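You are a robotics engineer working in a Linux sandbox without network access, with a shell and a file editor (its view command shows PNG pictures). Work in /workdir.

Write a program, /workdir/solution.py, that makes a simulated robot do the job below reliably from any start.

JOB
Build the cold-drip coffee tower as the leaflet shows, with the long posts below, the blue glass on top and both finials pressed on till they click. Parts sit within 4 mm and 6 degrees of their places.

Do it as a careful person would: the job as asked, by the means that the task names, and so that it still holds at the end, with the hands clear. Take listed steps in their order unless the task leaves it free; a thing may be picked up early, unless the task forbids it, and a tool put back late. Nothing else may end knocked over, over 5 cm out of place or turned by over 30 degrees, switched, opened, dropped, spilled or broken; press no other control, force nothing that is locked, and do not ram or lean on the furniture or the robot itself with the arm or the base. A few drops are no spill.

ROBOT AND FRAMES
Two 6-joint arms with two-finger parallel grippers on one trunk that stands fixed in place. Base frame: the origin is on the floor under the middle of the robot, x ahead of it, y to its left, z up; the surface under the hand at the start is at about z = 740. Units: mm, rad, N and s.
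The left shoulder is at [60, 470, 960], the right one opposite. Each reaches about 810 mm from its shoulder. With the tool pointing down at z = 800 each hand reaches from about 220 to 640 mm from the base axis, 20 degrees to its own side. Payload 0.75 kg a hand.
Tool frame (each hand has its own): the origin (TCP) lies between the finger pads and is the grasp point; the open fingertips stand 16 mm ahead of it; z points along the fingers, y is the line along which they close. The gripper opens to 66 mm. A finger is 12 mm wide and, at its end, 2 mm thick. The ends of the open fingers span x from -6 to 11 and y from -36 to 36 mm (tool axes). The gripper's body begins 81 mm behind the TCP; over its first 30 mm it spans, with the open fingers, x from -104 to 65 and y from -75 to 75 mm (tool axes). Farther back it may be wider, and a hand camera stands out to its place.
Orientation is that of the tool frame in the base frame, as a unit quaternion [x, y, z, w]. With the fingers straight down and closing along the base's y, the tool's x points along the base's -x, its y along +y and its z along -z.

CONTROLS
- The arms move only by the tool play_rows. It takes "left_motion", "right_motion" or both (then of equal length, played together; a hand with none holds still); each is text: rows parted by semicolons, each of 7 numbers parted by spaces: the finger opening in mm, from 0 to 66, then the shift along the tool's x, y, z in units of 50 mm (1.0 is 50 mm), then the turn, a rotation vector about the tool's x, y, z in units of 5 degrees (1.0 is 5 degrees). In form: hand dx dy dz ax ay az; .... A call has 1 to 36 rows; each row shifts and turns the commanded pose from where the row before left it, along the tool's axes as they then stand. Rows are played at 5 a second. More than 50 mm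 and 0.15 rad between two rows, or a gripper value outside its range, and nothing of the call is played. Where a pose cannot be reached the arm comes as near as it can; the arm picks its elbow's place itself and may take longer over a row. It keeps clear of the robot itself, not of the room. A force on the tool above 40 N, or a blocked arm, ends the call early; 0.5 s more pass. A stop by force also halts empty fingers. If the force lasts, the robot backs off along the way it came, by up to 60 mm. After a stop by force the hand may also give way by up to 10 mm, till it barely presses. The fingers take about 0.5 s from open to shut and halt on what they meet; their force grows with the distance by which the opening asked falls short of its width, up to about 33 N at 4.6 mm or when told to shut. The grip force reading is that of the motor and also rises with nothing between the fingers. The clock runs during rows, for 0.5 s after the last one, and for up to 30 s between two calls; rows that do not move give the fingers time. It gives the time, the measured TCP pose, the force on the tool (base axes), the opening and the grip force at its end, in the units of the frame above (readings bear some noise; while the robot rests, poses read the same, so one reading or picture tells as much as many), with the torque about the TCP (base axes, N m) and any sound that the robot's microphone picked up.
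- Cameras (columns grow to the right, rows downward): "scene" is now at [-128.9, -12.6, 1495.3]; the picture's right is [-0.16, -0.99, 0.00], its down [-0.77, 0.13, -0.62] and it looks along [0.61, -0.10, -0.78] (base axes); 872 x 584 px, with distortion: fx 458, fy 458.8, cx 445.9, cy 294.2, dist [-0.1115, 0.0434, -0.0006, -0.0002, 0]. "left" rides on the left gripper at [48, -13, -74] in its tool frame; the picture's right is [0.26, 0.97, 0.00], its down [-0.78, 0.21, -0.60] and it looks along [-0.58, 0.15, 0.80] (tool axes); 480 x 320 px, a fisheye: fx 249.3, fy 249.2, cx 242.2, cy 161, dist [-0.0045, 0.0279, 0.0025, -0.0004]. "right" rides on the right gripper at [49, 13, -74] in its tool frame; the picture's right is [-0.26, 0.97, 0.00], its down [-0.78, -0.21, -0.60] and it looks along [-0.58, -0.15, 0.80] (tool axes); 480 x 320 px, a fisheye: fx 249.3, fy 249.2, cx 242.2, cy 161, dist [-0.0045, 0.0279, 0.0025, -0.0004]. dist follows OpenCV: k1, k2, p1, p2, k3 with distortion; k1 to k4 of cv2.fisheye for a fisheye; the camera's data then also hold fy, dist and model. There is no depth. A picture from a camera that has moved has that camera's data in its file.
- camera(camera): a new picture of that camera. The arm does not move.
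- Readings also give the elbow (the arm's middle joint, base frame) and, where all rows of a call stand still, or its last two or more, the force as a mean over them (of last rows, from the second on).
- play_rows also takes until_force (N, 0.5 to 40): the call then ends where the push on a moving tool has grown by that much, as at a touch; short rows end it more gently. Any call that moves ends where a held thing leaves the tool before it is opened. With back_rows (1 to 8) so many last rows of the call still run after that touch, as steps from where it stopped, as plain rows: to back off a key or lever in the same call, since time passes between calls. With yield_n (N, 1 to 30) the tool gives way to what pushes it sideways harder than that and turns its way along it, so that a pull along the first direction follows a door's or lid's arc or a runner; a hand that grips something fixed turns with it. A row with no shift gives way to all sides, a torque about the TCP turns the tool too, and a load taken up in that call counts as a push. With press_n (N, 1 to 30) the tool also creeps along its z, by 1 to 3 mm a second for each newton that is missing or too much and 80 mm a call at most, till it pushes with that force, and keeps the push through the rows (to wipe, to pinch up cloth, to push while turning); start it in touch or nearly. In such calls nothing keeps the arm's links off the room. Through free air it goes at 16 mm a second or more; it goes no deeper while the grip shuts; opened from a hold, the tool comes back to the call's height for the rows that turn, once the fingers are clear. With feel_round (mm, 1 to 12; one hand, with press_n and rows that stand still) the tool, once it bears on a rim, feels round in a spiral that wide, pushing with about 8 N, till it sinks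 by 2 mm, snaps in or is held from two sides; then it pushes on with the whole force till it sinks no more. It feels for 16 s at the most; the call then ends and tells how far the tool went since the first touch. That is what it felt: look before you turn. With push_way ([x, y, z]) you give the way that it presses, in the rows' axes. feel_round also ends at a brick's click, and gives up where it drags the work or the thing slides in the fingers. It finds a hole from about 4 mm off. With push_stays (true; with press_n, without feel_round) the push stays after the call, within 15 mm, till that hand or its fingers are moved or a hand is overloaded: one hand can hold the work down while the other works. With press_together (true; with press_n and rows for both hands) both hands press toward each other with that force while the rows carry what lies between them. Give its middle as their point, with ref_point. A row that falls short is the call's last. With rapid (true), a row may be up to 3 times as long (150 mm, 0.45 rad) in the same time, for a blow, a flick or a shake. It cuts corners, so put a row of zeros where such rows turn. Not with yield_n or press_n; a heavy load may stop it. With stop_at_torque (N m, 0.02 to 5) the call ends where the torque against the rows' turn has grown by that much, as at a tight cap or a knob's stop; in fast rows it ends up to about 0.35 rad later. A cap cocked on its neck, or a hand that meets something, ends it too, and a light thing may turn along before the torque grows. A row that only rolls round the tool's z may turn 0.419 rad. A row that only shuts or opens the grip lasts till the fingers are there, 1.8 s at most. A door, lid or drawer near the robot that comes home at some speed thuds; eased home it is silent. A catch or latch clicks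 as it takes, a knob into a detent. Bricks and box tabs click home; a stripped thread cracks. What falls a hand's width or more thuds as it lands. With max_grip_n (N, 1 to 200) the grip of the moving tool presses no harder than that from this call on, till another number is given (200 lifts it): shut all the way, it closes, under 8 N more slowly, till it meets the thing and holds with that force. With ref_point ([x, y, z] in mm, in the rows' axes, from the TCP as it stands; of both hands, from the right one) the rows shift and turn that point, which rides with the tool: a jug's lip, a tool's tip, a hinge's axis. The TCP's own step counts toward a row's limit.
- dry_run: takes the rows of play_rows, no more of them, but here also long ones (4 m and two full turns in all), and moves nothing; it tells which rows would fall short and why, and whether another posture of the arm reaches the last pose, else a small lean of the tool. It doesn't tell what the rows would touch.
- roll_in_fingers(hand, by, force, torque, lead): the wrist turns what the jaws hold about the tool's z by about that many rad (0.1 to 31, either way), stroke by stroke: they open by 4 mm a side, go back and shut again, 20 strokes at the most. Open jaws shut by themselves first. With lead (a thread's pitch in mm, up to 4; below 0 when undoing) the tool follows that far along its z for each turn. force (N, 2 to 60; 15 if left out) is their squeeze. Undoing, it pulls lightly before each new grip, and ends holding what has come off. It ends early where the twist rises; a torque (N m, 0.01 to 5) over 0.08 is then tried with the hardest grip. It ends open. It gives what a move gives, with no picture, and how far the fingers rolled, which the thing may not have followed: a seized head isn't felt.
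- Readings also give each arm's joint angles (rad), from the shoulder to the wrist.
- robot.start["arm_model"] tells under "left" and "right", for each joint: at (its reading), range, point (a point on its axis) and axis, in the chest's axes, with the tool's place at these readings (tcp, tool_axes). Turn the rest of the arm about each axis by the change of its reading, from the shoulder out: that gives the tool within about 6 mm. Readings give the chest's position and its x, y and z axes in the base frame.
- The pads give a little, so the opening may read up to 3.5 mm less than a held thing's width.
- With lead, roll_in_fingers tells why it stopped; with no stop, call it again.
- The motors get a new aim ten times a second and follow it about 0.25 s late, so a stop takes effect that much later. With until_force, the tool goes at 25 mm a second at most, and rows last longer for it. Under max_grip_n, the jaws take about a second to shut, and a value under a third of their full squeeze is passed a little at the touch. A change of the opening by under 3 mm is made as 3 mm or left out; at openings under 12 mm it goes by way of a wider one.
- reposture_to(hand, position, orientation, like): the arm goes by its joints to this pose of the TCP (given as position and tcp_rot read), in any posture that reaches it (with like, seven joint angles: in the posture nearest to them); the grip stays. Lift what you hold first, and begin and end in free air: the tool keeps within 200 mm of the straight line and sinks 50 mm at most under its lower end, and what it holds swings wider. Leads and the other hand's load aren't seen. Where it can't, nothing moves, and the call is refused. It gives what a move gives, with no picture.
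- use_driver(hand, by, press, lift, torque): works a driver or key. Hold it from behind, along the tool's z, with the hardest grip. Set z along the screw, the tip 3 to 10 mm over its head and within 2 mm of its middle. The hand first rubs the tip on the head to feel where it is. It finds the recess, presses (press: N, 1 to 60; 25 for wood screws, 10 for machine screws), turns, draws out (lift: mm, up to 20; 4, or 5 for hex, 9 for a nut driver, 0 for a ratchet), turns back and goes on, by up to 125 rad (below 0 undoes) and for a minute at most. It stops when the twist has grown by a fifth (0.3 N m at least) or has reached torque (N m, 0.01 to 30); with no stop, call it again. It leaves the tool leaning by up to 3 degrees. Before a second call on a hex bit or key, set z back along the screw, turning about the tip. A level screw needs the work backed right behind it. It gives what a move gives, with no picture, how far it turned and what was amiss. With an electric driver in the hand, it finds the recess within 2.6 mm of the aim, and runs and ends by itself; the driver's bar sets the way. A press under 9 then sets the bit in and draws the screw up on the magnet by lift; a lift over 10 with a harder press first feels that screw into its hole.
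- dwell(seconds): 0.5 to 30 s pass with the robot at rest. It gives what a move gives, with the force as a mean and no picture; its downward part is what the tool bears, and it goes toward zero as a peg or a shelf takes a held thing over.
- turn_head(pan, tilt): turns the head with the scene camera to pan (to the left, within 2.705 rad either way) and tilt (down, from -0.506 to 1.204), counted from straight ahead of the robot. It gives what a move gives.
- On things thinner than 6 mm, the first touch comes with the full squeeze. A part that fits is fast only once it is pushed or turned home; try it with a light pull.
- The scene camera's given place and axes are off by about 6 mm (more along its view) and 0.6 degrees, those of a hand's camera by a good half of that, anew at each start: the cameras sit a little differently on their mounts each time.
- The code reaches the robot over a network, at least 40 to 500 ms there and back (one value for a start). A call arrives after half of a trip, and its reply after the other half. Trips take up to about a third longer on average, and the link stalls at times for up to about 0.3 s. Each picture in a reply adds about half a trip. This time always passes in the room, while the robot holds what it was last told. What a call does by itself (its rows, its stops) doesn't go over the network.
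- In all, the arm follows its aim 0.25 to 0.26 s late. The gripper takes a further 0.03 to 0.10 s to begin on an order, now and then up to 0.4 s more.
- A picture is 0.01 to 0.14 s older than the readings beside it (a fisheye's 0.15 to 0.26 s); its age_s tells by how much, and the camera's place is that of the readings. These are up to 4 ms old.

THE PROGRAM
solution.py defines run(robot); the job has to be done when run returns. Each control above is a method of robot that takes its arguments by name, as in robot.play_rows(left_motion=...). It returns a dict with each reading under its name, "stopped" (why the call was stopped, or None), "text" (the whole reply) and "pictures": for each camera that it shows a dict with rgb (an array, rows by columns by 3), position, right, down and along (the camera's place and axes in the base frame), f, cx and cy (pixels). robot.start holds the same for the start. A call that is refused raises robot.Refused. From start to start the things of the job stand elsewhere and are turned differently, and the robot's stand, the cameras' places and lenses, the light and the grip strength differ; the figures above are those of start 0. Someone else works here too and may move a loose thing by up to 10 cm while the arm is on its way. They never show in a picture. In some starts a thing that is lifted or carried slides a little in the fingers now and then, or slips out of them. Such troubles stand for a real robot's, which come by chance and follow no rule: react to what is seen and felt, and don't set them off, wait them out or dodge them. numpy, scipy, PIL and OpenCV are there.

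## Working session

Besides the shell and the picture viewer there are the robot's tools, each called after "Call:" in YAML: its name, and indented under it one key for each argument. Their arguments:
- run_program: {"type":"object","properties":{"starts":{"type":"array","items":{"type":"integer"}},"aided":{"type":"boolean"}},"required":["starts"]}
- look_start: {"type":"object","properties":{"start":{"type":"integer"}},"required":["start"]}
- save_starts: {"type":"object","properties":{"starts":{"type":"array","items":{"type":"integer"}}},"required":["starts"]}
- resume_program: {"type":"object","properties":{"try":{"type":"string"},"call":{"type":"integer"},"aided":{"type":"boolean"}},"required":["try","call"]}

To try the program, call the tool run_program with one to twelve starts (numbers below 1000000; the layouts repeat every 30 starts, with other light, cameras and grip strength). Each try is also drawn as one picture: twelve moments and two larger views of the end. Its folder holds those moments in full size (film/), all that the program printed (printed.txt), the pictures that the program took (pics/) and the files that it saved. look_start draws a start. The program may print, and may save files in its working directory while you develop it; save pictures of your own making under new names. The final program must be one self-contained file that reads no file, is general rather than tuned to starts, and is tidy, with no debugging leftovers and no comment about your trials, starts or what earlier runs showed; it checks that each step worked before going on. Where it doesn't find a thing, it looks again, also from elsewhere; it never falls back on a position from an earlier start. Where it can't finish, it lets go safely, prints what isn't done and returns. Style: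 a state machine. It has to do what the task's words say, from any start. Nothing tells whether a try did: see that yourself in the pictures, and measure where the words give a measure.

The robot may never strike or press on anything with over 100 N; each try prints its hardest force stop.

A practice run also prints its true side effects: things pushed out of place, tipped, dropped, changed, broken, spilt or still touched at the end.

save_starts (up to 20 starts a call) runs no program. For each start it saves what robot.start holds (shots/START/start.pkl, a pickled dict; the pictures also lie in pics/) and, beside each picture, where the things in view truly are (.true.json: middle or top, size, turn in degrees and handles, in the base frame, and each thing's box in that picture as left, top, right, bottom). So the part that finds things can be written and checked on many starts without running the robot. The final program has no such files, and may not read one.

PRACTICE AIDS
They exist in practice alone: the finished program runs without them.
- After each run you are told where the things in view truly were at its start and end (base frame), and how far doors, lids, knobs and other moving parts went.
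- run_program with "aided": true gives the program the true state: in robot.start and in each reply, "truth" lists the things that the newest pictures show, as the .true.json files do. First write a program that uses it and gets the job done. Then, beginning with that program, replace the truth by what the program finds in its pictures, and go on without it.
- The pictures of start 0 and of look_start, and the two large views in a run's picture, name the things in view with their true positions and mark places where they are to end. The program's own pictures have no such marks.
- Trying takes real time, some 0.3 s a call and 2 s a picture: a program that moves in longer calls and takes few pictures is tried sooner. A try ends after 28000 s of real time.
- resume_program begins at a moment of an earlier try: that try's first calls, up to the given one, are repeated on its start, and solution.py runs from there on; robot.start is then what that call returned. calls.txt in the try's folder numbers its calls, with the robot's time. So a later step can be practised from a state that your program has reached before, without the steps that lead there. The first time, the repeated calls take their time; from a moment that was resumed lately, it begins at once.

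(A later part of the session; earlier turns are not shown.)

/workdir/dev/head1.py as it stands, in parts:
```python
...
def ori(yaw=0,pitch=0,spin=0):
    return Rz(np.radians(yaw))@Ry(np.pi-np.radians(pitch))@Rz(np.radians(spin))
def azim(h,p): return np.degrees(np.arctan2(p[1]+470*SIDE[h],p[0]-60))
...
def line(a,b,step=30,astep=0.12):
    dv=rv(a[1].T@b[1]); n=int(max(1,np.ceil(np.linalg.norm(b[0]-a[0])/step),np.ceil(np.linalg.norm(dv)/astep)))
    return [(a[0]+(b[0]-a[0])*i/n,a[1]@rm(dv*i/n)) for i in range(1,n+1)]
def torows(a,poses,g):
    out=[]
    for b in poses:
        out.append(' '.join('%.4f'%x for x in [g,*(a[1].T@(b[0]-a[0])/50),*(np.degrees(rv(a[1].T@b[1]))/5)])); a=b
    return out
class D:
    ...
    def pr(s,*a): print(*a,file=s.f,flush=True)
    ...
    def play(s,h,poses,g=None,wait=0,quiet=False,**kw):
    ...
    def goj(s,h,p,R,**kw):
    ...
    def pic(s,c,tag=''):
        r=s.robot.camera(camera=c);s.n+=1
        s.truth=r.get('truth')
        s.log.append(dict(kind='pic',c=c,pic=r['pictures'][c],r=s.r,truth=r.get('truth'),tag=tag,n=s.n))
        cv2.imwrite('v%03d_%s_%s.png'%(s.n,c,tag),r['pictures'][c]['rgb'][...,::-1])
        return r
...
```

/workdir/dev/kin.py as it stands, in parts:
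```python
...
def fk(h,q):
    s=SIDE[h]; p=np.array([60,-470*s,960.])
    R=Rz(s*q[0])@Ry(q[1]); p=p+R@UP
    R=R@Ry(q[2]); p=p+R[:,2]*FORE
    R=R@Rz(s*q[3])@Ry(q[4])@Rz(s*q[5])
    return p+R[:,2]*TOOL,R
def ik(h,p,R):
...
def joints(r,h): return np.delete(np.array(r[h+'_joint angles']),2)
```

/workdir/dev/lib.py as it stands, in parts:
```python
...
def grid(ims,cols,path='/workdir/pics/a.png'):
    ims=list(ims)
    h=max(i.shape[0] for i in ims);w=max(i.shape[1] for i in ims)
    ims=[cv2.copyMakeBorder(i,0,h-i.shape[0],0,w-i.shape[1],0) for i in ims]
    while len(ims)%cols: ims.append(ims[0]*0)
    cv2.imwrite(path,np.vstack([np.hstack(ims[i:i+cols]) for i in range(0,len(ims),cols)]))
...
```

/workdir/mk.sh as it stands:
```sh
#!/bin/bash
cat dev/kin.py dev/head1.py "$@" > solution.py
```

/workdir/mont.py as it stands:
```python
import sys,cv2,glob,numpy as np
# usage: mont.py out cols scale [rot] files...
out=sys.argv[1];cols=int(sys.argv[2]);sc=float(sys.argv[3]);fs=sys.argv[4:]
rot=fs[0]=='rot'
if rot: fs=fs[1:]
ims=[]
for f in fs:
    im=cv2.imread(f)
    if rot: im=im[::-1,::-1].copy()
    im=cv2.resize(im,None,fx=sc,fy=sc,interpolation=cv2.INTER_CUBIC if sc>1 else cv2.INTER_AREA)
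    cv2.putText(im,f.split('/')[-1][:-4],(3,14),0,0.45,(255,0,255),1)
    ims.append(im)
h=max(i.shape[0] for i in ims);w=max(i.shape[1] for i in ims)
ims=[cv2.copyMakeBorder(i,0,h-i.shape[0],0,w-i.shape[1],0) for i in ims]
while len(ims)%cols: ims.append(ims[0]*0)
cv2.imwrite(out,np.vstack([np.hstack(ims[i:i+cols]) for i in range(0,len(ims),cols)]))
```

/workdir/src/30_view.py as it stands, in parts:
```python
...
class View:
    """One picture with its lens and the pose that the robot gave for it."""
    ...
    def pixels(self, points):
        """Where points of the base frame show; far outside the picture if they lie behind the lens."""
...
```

View /workdir/pics/a.png

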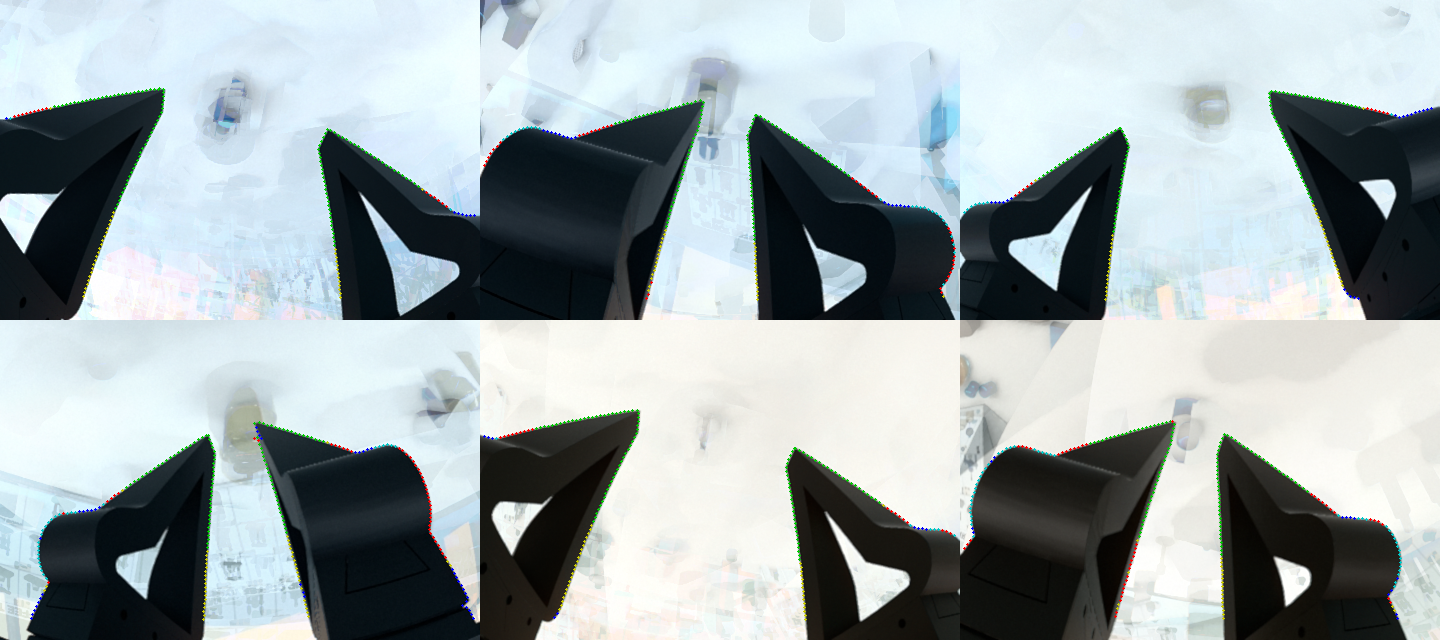

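```bash
cd /workdir; cat > dev/e4.py <<'E'
def main(d,robot):
    h='right';out=[]
    d.goj('left',[230,520,1020],ori(),quiet=True)
    def to(q,n=1,wait=0,tag=''):
        q0=to.q;ps=[fk(h,q0+(q-q0)*i/n) for i in range(1,n+1)];r=d.play(h,ps,wait=wait,quiet=True);to.q=q
        out.append((tag,q.copy(),joints(r,h),np.array(r[h+'_position']),r['clock'],r[h+'_wrist_force'],r[h+'_tcp_rot']))
    for p,pitch in(([530,-100,900],25),([380,-250,850],0)):
        R=ori(azim(h,p)+10,pitch);d.goj(h,p,R);q=to.q=ik(h,np.array(p,float),R)
        for s in(1,-1,-1,1):
            for i in range(10): to(to.q+s*.004,tag='stair')
        for i in range(3): to(to.q,wait=8,tag='rest')
        sg=np.array([1,1,-1,1,1,1.])
        for n,amp in((2,.05),(8,.05),(4,.03)):
            for k in (0,0,.002,.004,-.002):
                to(q-sg*amp,2,tag='back');to(q+k,n,tag='uni%d'%n)
            to(to.q,wait=5,tag='rest')
    pickle.dump(out,open('steps.pkl','wb'))
    d.pr(robot.camera(camera='right')['pictures']['right']['along'],d.r['right_tcp_rot'],d.r['right_joint angles'])
E
./mk.sh dev/e4.py
```

```text
(no output)
```

Call:
run_program:
  starts: [0,5]

```text
start 0: the program ran to its end; ended at 194 s after 156 calls; force stops 0; side effects: none; picture: runs/011_start0/film.png
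truly, at the start (base frame, mm): iron tower base middle [537.0, -104.0, 759.0], turned 97.0 degrees; long post middle [537.0, 229.0, 817.0], turned -92.0 degrees; short post middle [533.0, 129.0, 797.0], turned -92.0 degrees; wooden bridge middle [295.0, 121.0, 746.0], turned -94.0 degrees; long post middle [535.0, 179.0, 817.0], turned -92.0 degrees; short post middle [531.0, 79.0, 797.0], turned -92.0 degrees; wooden bridge middle [416.0, 105.0, 746.0], turned -71.0 degrees; small carafe middle [397.0, -294.0, 778.0], turned 38.0 degrees; amber brewing glass middle [386.0, -93.0, 769.0], turned -8.0 degrees; stemmed filter middle [268.0, -141.0, 774.0], turned -63.0 degrees; blue water glass middle [509.0, -544.0, 780.0], turned -85.0 degrees; wooden lid middle [609.0, -340.0, 755.0], turned -76.0 degrees; brass finial middle [302.0, -371.0, 752.0], turned 13.0 degrees; brass finial middle [291.0, -248.0, 752.0], turned 138.0 degrees; coffee tower leaflet middle [790.0, -384.0, 873.0], turned -94.0 degrees; peg board middle [534.0, 154.0, 752.0], turned -92.0 degrees
truly, at the end (base frame, mm): iron tower base middle [537.0, -104.0, 759.0], turned 97.0 degrees; long post middle [537.0, 229.0, 817.0], turned -92.0 degrees; short post middle [533.0, 129.0, 797.0], turned -92.0 degrees; wooden bridge middle [295.0, 121.0, 746.0], turned -94.0 degrees; long post middle [535.0, 179.0, 817.0], turned -92.0 degrees; short post middle [531.0, 79.0, 797.0], turned -92.0 degrees; wooden bridge middle [416.0, 105.0, 746.0], turned -71.0 degrees; small carafe middle [398.0, -294.0, 778.0], turned 38.0 degrees; amber brewing glass middle [386.0, -93.0, 769.0], turned -8.0 degrees; stemmed filter middle [268.0, -141.0, 774.0], turned -63.0 degrees; blue water glass middle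 [509.0, -544.0, 780.0], turned -85.0 degrees; wooden lid middle [609.0, -340.0, 755.0], turned -76.0 degrees; brass finial middle [302.0, -371.0, 752.0], turned 13.0 degrees; brass finial middle [291.0, -248.0, 752.0], turned 138.0 degrees; juice beaker middle [395.0, 755.0, 773.0], turned -90.0 degrees; coffee tower leaflet middle [790.0, -384.0, 873.0], turned -94.0 degrees

start 5: the program ran to its end; ended at 233 s after 156 calls; force stops 0; side effects: none; picture: runs/011_start5/film.png
truly, at the start (base frame, mm): iron tower base middle [395.0, -21.0, 759.0], turned 38.0 degrees; long post middle [560.0, 210.0, 817.0], turned -73.0 degrees; short post middle [590.0, 115.0, 797.0], turned -73.0 degrees; wooden bridge middle [265.0, 199.0, 746.0], turned -77.0 degrees; long post middle [575.0, 162.0, 817.0], turned -73.0 degrees; short post middle [604.0, 67.0, 797.0], turned -73.0 degrees; wooden bridge middle [385.0, 245.0, 746.0], turned -99.0 degrees; small carafe middle [339.0, -453.0, 778.0], turned 122.0 degrees; amber brewing glass middle [409.0, -291.0, 769.0], turned -44.0 degrees; stemmed filter middle [299.0, -304.0, 774.0], turned 169.0 degrees; blue water glass middle [517.0, -177.0, 780.0], turned 174.0 degrees; wooden lid middle [236.0, -181.0, 755.0], turned -50.0 degrees; brass finial middle [235.0, 39.0, 752.0], turned 99.0 degrees; brass finial middle [569.0, -16.0, 752.0], turned 87.0 degrees; peg board middle [582.0, 139.0, 752.0], turned -73.0 degrees
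truly, at the end (base frame, mm): iron tower base middle [395.0, -21.0, 759.0], turned 38.0 degrees; long post middle [560.0, 210.0, 817.0], turned -73.0 degrees; short post middle [590.0, 115.0, 797.0], turned -73.0 degrees; wooden bridge middle [265.0, 199.0, 746.0], turned -77.0 degrees; long post middle [575.0, 162.0, 817.0], turned -73.0 degrees; short post middle [604.0, 67.0, 797.0], turned -73.0 degrees; wooden bridge middle [385.0, 245.0, 746.0], turned -99.0 degrees; small carafe middle [339.0, -453.0, 778.0], turned 122.0 degrees; amber brewing glass middle [413.0, -380.0, 769.0], turned -45.0 degrees; stemmed filter middle [299.0, -304.0, 774.0], turned 169.0 degrees; blue water glass middle [517.0, -177.0, 780.0], turned 174.0 degrees; wooden lid middle [236.0, -181.0, 755.0], turned -50.0 degrees; brass finial middle [235.0, 39.0, 752.0], turned 99.0 degrees; brass finial middle [569.0, -16.0, 752.0], turned 87.0 degrees; coffee tower leaflet middle [712.0, -379.0, 873.0], turned -88.0 degrees; juice beaker middle [345.0, 855.0, 773.0], turned -90.0 degrees
```

```bash
cd /workdir; cat runs/011_start0/out.txt; python3 - <<'E'
import pickle,numpy as np
np.set_printoptions(precision=0,suppress=True,linewidth=200)
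import sys;sys.path.insert(0,'dev');import kin,cv2
im=np.full((900,1500,3),255,np.uint8)
for k,s in enumerate((0,5)):
    o=pickle.load(open(f'runs/011_start{s}/steps.pkl','rb'))
    for part in (0,1):
        X=o[part*76:part*76+76];q0=X[19][1]
        for j in range(6):
            pts=np.array([[125+250*j+(x[1][j]-q0[j])*2200,112+225*(2*k+part)-(x[2][j]-q0[j])*2200] for x in X[:43]]).astype(int)
            c=(125+250*j,112+225*(2*k+part));cv2.line(im,(c[0]-100,c[1]+100),(c[0]+100,c[1]-100),(200,200,200))
            cv2.polylines(im,[pts],False,(200,0,0));[cv2.circle(im,tuple(p),2,(0,0,255),-1) for p in pts]
        print(s,part,'rest',[(x[2]-x[1])*1000 for x in X[39:43]])
        for x in X[43:]:
            if x[0]!='back': print(x[0],(x[1]-q0)[0].round(3),(x[2]-x[1])*1000,(x[3]-kin.fk('right',x[1])[0]).round(1).tolist())
cv2.imwrite('pics/a.png',im)
E
```

```text
2 right at [ 527.6 -102.3  900.5] err [-2.4 -2.3  0.5] rot [-0.7  0.1 -0.3] F [-6.3, -4.5, 0.6] w 66.0 0.1 t 7.4 
79 right at [ 380.9 -247.   846.3] err [ 0.9  3.  -3.7] rot [-0.1  0.1  0.1] F [4.3, 3.3, -3.1] w 66.0 0.1 t 101.2 
[ 0.5  0.3 -0.8] [-0.379, 0.925, -0.002, 0.007] [0.602, 0.297, 0.0, 1.908, -0.009, 0.927, -0.173]
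0 0 rest [array([ -1.,  -0., -10., -14.,   5.,   7.]), array([  1.,  -0., -10., -14.,   7.,   7.]), array([  1.,   1., -10., -14.,   7.,   7.]), array([  1.,   1., -10., -14.,   7.,   7.])]
uni2 0.0 [  3.  -7.   9. -13.  -3.   3.] [-0.6, -1.6, 1.2]
uni2 0.0 [  1.  -6.  -2. -13.   4.   1.] [0.6, -1.0, 3.3]
uni2 0.002 [  4.  -4.  -4. -11.   3.   6.] [-0.1, 0.5, 3.1]
uni2 0.004 [ -0.  -6.   1. -17.   7.   1.] [0.5, -2.2, 2.7]
uni2 -0.002 [  5.  -7.   7. -14.   2.   7.] [-1.5, -0.8, 1.7]
rest -0.002 [  5.  -5.   4. -11.   4.   7.] [-1.7, -0.3, 1.3]
uni8 0.0 [-3. -2. -5. -9. 11. -2.] [1.2, -2.6, 1.9]
uni8 0.0 [  3.  -4.   3. -16.   2.   3.] [0.0, -1.7, 1.1]
uni8 0.002 [  1.  -2.   0. -11.   5.   1.] [0.0, -1.4, 1.5]
uni8 0.004 [-3. -6.  5. -8.  1. -6.] [1.0, -2.9, 1.8]
uni8 -0.002 [  1.  -2.  -1. -16.   4.   2.] [1.0, -1.8, 1.5]
rest -0.002 [  1.  -2.  -3. -16.   4.   2.] [1.1, -1.6, 1.5]
uni4 0.0 [  1.  -2.   0. -14.   2.   3.] [1.4, -1.8, 1.0]
uni4 0.0 [ -1.  -7.  10. -13.  -0.  -2.] [0.1, -3.3, 0.8]
uni4 0.002 [ 1. -6.  3. -9.  2.  5.] [0.3, -1.6, 2.1]
uni4 0.004 [ -0.  -8.   8. -11.  -2.   4.] [0.3, -2.9, 1.3]
uni4 -0.002 [ -1.  -4.   2. -11.   4.   2.] [0.3, -2.5, 0.4]
rest -0.002 [-1. -2.  2. -9.  4.  2.] [0.3, -2.1, 0.4]
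0 1 rest [array([ -5., -11.,   0.,  -7.,  -4.,  -3.]), array([ -3., -11.,   0.,  -5.,  -4.,  -3.]), array([-3., -9.,  0., -5., -2., -3.]), array([-3., -9.,  0., -5., -2., -3.])]
uni2 0.0 [  5.  -8.  11. -10. -14.   6.] [-0.7, -0.7, -0.2]
uni2 0.0 [  4. -11.  18. -12. -18.   2.] [-1.6, -1.9, -0.2]
uni2 0.002 [  2. -13.  16. -12. -11.   5.] [-1.3, -2.5, 1.4]
uni2 0.004 [  3.  -3.   9.  -6. -13.   3.] [-0.8, -0.3, -1.1]
uni2 -0.002 [ -0. -11.  13. -10. -12.  -1.] [-0.5, -2.4, 0.3]
rest -0.002 [ -0.  -7.   9. -10.  -7.   2.] [-0.3, -2.0, 0.1]
uni8 0.0 [-0. -6.  9. -9. -9.  6.] [0.2, -1.9, -0.2]
uni8 0.0 [  2.  -9.  13. -12. -14.   4.] [-0.1, -2.0, 0.3]
uni8 0.002 [ -0. -10.   9.  -9.  -9.   2.] [0.6, -1.7, 1.6]
uni8 0.004 [ -4.  -8.  10.  -7. -11.  -0.] [0.5, -2.7, 0.1]
uni8 -0.002 [  2.  -9.  11. -10.  -9.   8.] [-0.6, -1.9, 0.8]
rest -0.002 [  2.  -9.   9. -10.  -9.   8.] [-0.5, -1.7, 0.9]
uni4 0.0 [ -3. -13.  11.  -5.  -9.  -1.] [-0.0, -2.4, 2.1]
uni4 0.0 [ -0. -11.  13. -10. -14.   4.] [0.1, -2.0, 1.0]
uni4 0.002 [-2. -8. 11. -7. -7. -0.] [-0.0, -2.5, 0.4]
uni4 0.004 [-4. -8.  7. -6. -6. -2.] [1.3, -2.4, 1.4]
uni4 -0.002 [ -1.  -9.  16. -12. -17.   4.] [-0.3, -2.8, -0.6]
rest -0.002 [ 2. -7.  8. -7. -5.  4.] [-0.4, -1.4, 0.7]
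5 0 rest [array([-1., -6., -9.,  3.,  5., -7.]), array([-1., -4., -7.,  3.,  5., -7.]), array([-1., -4., -7.,  3.,  5., -7.]), array([-1., -4., -5.,  3.,  5., -7.])]
uni2 0.0 [ 3. -0.  0.  5.  4. -4.] [-1.8, 1.4, -0.3]
uni2 0.0 [  1.   5. -12.   3.  12.  -7.] [0.3, 1.1, 1.0]
uni2 0.002 [ -3.  -8.  10.  10.  -0. -13.] [-1.5, -1.5, 1.4]
uni2 0.004 [  2. -11.  13.   4.  -0.  -4.] [-3.2, -0.4, 2.4]
uni2 -0.002 [ 1. -7.  7.  3.  2. -5.] [-1.9, -0.7, 1.4]
rest -0.002 [ 1. -7.  7.  3.  2. -4.] [-1.6, -0.5, 1.6]
uni8 0.0 [-1. -0. -2.  5. 11. -9.] [-0.9, -1.2, 0.2]
uni8 0.0 [-3. -7.  7.  1.  5. -2.] [-0.9, -2.6, 1.7]
uni8 0.002 [ -1.  -4.   3.   5.   7. -11.] [-1.5, -1.5, 0.4]
uni8 0.004 [-1. -4.  1.  1.  7. -4.] [-0.9, -1.3, 1.6]
uni8 -0.002 [-2. -9. 12.  7. -5. -9.] [-1.0, -1.8, 1.4]
rest -0.002 [-2. -9. 11.  7. -5. -9.] [-0.9, -1.4, 1.6]
uni4 0.0 [-1. -4.  3.  3.  5. -9.] [-1.2, -1.0, 0.3]
uni4 0.0 [ 1. -9.  9. -0.  4. -4.] [-2.0, -1.0, 1.3]
uni4 0.002 [-1. -6.  8.  3. -0. -2.] [-1.2, -1.0, 0.6]
uni4 0.004 [ 2. -4.  3. -3.  3. -1.] [-1.7, 0.0, 1.0]
uni4 -0.002 [ -4.  -7.  12.   7.   4. -12.] [-1.6, -3.5, -0.2]
rest -0.002 [ -4.  -7.  11.   7.   6. -11.] [-1.4, -3.2, 0.2]
5 1 rest [array([ -2., -11.,   2.,   9.,  -7., -12.]), array([ -2.,  -9.,   2.,   9.,  -5., -12.]), array([ -2.,  -9.,   4.,   9.,  -5., -12.]), array([ -2.,  -8.,   4.,   9.,  -5., -12.])]
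uni2 0.0 [ -3.  -9.  11.   9.  -5. -13.] [-1.7, -1.4, 0.5]
uni2 0.0 [  5. -11.  11.   2.  -4.  -1.] [-2.9, 0.4, 1.4]
uni2 0.002 [ -2. -10.  12.   3.  -7.  -9.] [-1.8, -1.5, 0.3]
uni2 0.004 [ -6. -10.  14.   8.  -6. -19.] [-2.0, -2.8, 0.7]
uni2 -0.002 [  2.  -9.  18.   4. -14.  -8.] [-3.1, -0.8, -1.2]
rest -0.002 [  2.  -7.  15.  11. -12.  -8.] [-3.1, 0.5, -0.9]
uni8 0.0 [ -0. -13.  13.   3.  -4.  -5.] [-2.6, -0.9, 1.5]
uni8 0.0 [-0. -9. 13.  5. -2. -7.] [-2.9, -1.7, 0.7]
uni8 0.002 [  2. -10.  12.   7.  -6.  -5.] [-2.9, -0.3, 0.8]
uni8 0.004 [ -2. -10.  14.   5.  -6.  -9.] [-2.6, -2.1, -0.0]
uni8 -0.002 [ 2. -7. 11. -0. -9. -3.] [-1.8, -0.7, -0.2]
rest -0.002 [ 2. -6.  9. -0. -9. -1.] [-1.6, -0.4, -0.2]
uni4 0.0 [ -5. -11.  13.   7.  -5. -13.] [-1.6, -2.6, 1.1]
uni4 0.0 [ -2. -13.  16.   7.  -5. -10.] [-2.7, -1.7, 1.2]
uni4 0.002 [ -5. -11.  16.  10.  -7. -10.] [-2.1, -2.3, 1.0]
uni4 0.004 [ -2. -13.  17.   5.  -9.  -9.] [-2.7, -1.8, 0.7]
uni4 -0.002 [ -0. -13.  15.   4.  -5.  -5.] [-3.3, -1.5, 1.1]
rest -0.002 [ -0. -11.  13.   4.  -5.  -5.] [-2.8, -1.0, 0.9]
```

View /workdir/pics/a.png

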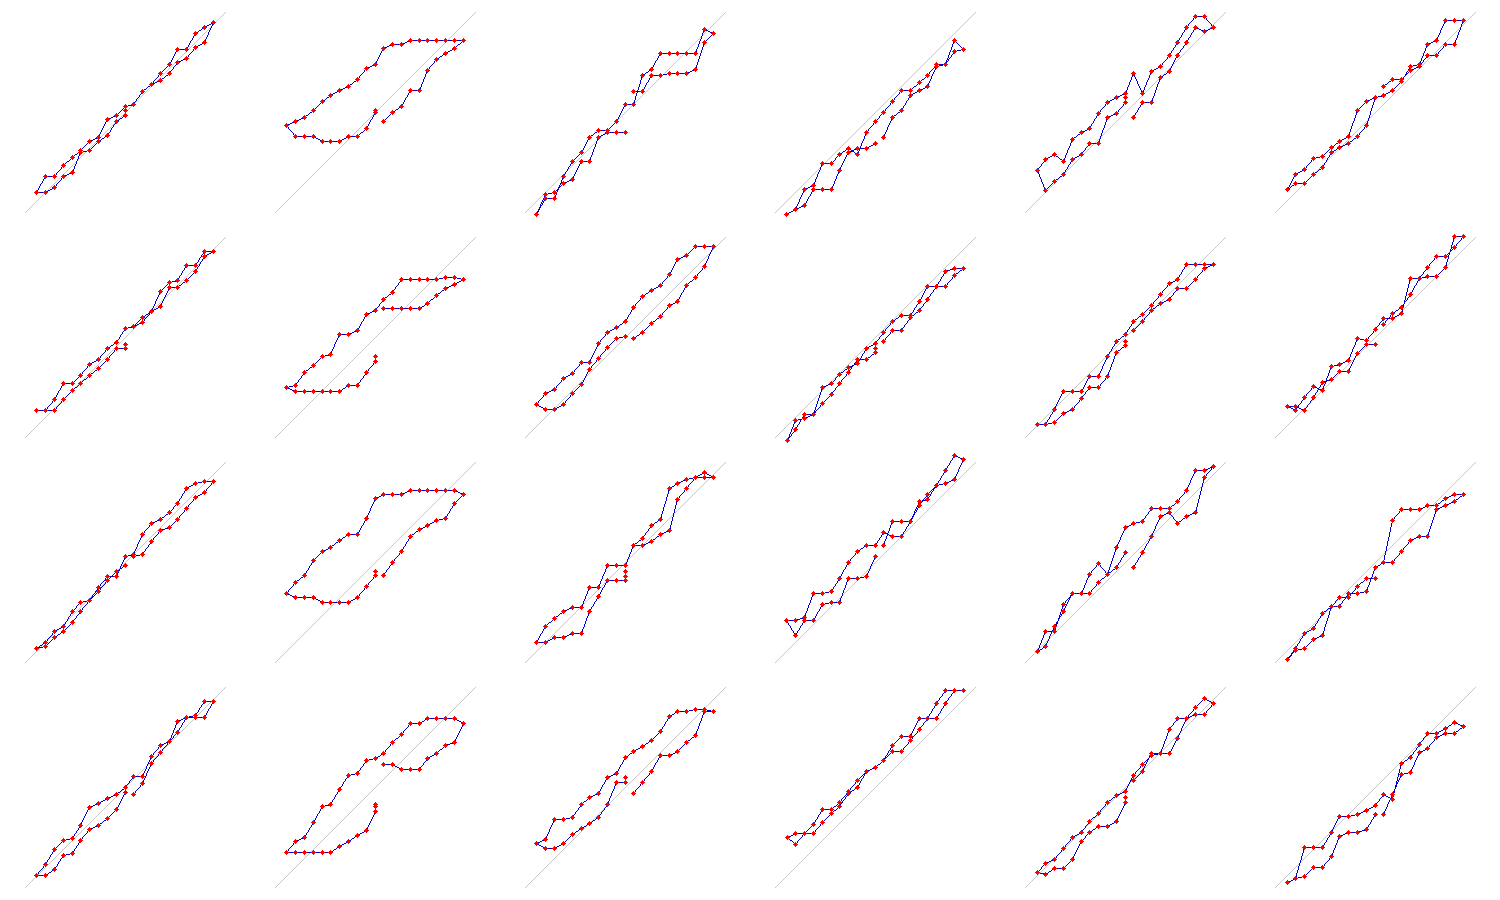

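```bash
cd /workdir; cat > dev/e5.py <<'E'
def main(d,robot):
    h='right'
    d.goj('left',[330,100,1000],ori(-40,20),quiet=True)
    d.goj(h,[300,-200,950],ori(0,0),quiet=True)
    def dry(ps):
        r=robot.dry_run(right_motion=';'.join(torows(d.cmd[h],ps,66)));return r
    r=dry([(np.array([x,-150,950.]),ori(0,0)) for x in (250,200)]+[(np.array([100,-150,z]),ori(0,0)) for z in range(950,800,-10)]);d.pr(r['text'][:1500])
    for yaw in (0,90):
        r=dry([(np.array([300,-150,760.]),ori(yaw,0))]+[(np.array([x,-150,760.]),ori(yaw,0)) for x in range(290,150,-5)]);d.pr(yaw,r['text'][:700])
    r=dry([(np.array([330,y,1000.]),ori(40,20)) for y in range(-200,100,10)]);d.pr('arms',r['text'][:700])
    for z in (900,1000):
        r=dry([(np.array([x,-470,z]),ori(0,0)) for x in range(400,100,-10)]);d.pr('self',z,r['text'][:700])
    r=dry([(np.array([x,-470,770]),ori(0,45)) for x in range(550,200,-10)]);d.pr('self45',r['text'][:700])
    d.pr({k:v for k,v in r.items() if k!='text'})
    d.goj(h,[420,-150,950],ori(100,40),quiet=True);d.goj('left',[330,400,1000],ori(0,20),quiet=True)
    d.goj(h,[300,-100,900],ori(110,40),quiet=True,wait=2);d.pic(h)
    d.goj('left',[300,100,1000],ori(-80,60),quiet=True,wait=2);d.pic('left')
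    d.pr({k:v for k,v in d.log[-1]['pic'].items() if k!='rgb'},d.log[-1]['pic']['along'].tolist())
E
./mk.sh dev/e5.py
```

```text
(no output)
```

Call:
run_program:
  starts: [8]

```text
start 8: the program ran to its end; ended at 19 s after 15 calls; force stops 0; side effects: none; picture: runs/012_start8/film.png
truly, at the start (base frame, mm): iron tower base middle [421.0, -69.0, 759.0], turned -6.0 degrees; long post middle [483.0, 239.0, 817.0], turned -95.0 degrees; short post middle [475.0, 140.0, 797.0], turned -95.0 degrees; wooden bridge middle [283.0, 296.0, 746.0], turned -125.0 degrees; long post middle [479.0, 189.0, 817.0], turned -95.0 degrees; short post middle [471.0, 90.0, 797.0], turned -95.0 degrees; wooden bridge middle [603.0, 67.0, 746.0], turned 66.0 degrees; small carafe middle [379.0, -274.0, 778.0], turned -9.0 degrees; amber brewing glass middle [590.0, -155.0, 769.0], turned -89.0 degrees; stemmed filter middle [279.0, -152.0, 774.0], turned 96.0 degrees; blue water glass middle [578.0, -311.0, 780.0], turned -95.0 degrees; wooden lid middle [266.0, -347.0, 755.0], turned -24.0 degrees; brass finial middle [369.0, 123.0, 752.0], turned 21.0 degrees; brass finial middle [204.0, -191.0, 752.0], turned -51.0 degrees; peg board middle [477.0, 165.0, 752.0], turned -95.0 degrees
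truly, at the end (base frame, mm): iron tower base middle [421.0, -69.0, 759.0], turned -6.0 degrees; long post middle [483.0, 239.0, 817.0], turned -95.0 degrees; short post middle [475.0, 140.0, 797.0], turned -95.0 degrees; wooden bridge middle [283.0, 296.0, 746.0], turned -125.0 degrees; long post middle [479.0, 189.0, 817.0], turned -95.0 degrees; short post middle [471.0, 90.0, 797.0], turned -95.0 degrees; wooden bridge middle [603.0, 67.0, 746.0], turned 66.0 degrees; small carafe middle [379.0, -274.0, 778.0], turned -9.0 degrees; amber brewing glass middle [590.0, -155.0, 769.0], turned -89.0 degrees; stemmed filter middle [279.0, -152.0, 774.0], turned 96.0 degrees; blue water glass middle [578.0, -311.0, 780.0], turned -95.0 degrees; wooden lid middle [266.0, -347.0, 755.0], turned -24.0 degrees; brass finial middle [369.0, 123.0, 752.0], turned 21.0 degrees; brass finial middle [204.0, -191.0, 752.0], turned -51.0 degrees; peg board middle [477.0, 165.0, 752.0], turned -95.0 degrees
```

```bash
cd /workdir; d=$(ls -d runs/*|tail -1); cat $d/out.txt; python3 mont.py pics/a.png 2 1.5 rot $d/v*png
```

```text
right hand would fall short: row 14, 15, 16, 17 (row 14: the arm would meet the robot's body; short by 8.0 mm and 0.0 rad; no clear posture reaches the last pose from here)
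0 right hand would fall short: row 17, 19, 20, 21, 22, 23, 24, 25, 26, 27, 28, 29 (row 17: the arm would meet the robot's body; short by 5.0 mm and 0.0 rad; no clear posture reaches the last pose from here)
90 right hand would fall short: row 14, 15, 16, 17, 18, 19, 20, 21, 22, 23, 24, 25, 26, 27, 28, 29 (row 14: the arm would meet the robot's body; short by 6.0 mm and 0.0 rad; no clear posture reaches the last pose from here)
arms right hand would fall short: row 30 (row 30: the arm would meet the other arm; short by 5.0 mm and 0.0 rad; another posture of the arm reaches the last pose)
self 900 right hand would fall short: row 24, 25, 26, 27, 28, 29, 30 (row 24: the arm would meet the robot's body; short by 5.0 mm and 0.0 rad; no clear posture reaches the last pose from here)
self 1000 every row is in reach
self45 right hand would fall short: row 1, 2, 3, 4, 5, 6, 7, 8, 9, 10, 11, 12, 13, 14, 15, 16, 17, 18, 19, 20, 21, 22, 23, 24, 25, 26, 27, 28, 29, 30, 31, 32, 33, 34, 35 (row 1: joint 6 at its end (1 is at the shoulder); short by 24.0 mm and 0.052 rad; no clear posture reaches the last pose from here)
{'stopped': None, 'right hand would fall short': 'row 1, 2, 3, 4, 5, 6, 7, 8, 9, 10, 11, 12, 13, 14, 15, 16, 17, 18, 19, 20, 21, 22, 23, 24, 25, 26, 27, 28, 29, 30, 31, 32, 33, 34, 35 (row 1: joint 6 at its end (1 is at the shoulder); short by 24.0 mm and 0.052 rad; no clear posture reaches the last pose from here)', 'pictures': {}}
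{'position': array([269.9, 187.2, 995.1]), 'right': array([ 0.9,  0.3, -0.2]), 'down': array([0.2, 0.2, 1. ]), 'along': array([ 0.3, -0.9,  0.1]), 'f': 249.3, 'cx': 242.2, 'cy': 161.0, 'fy': 249.2, 'dist': array([-0.,  0.,  0., -0.]), 'model': 'fisheye', 'age_s': 0.189} [0.3237, -0.9409, 0.0999]
```

View /workdir/pics/a.png

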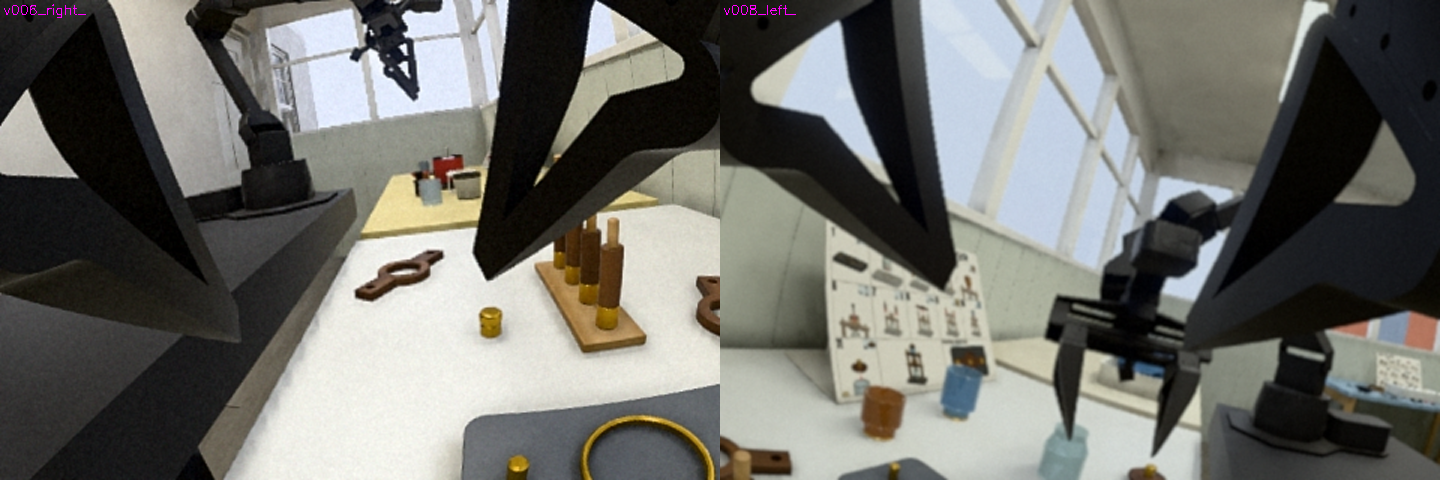

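```bash
cd /workdir/dev; export OMP_NUM_THREADS=1 OPENBLAS_NUM_THREADS=1; python3 - <<'E'
from lib import *
L=pickle.load(open('../runs/012_start8/log.pkl','rb'))
ims=[]
for pic in [L['start']['pictures']['scene']]+[l['pic'] for l in L['log'] if l['kind']=='pic']:
    v=View(pic);im=np.ascontiguousarray((255*(v.rgb[...,::-1]/255)**.6).astype(np.uint8))
    for x,z,c in((160,830,(0,0,255)),(180,830,(0,255,0)),(180,740,(255,0,0)),(160,780,(255,0,255))):
        for p in v.pixels(np.array([[x,y,z] for y in range(-600,600,12)])): cv2.circle(im,tuple(np.rint(p).astype(int)),1,c,-1)
    for s in(-1,1):
        for r,z in((70,900),(100,835)):
            for p in v.pixels(np.array([[60+r*np.cos(a),470*s+r*np.sin(a),z] for a in np.arange(0,6.3,.2)])): cv2.circle(im,tuple(np.rint(p).astype(int)),1,(0,255,255),-1)
    ims.append(im if im.shape[0]>400 else cv2.resize(im[::-1,::-1],None,fx=1.8,fy=1.8))
grid(ims[:2],2)
E
```

```text
(no output)
```

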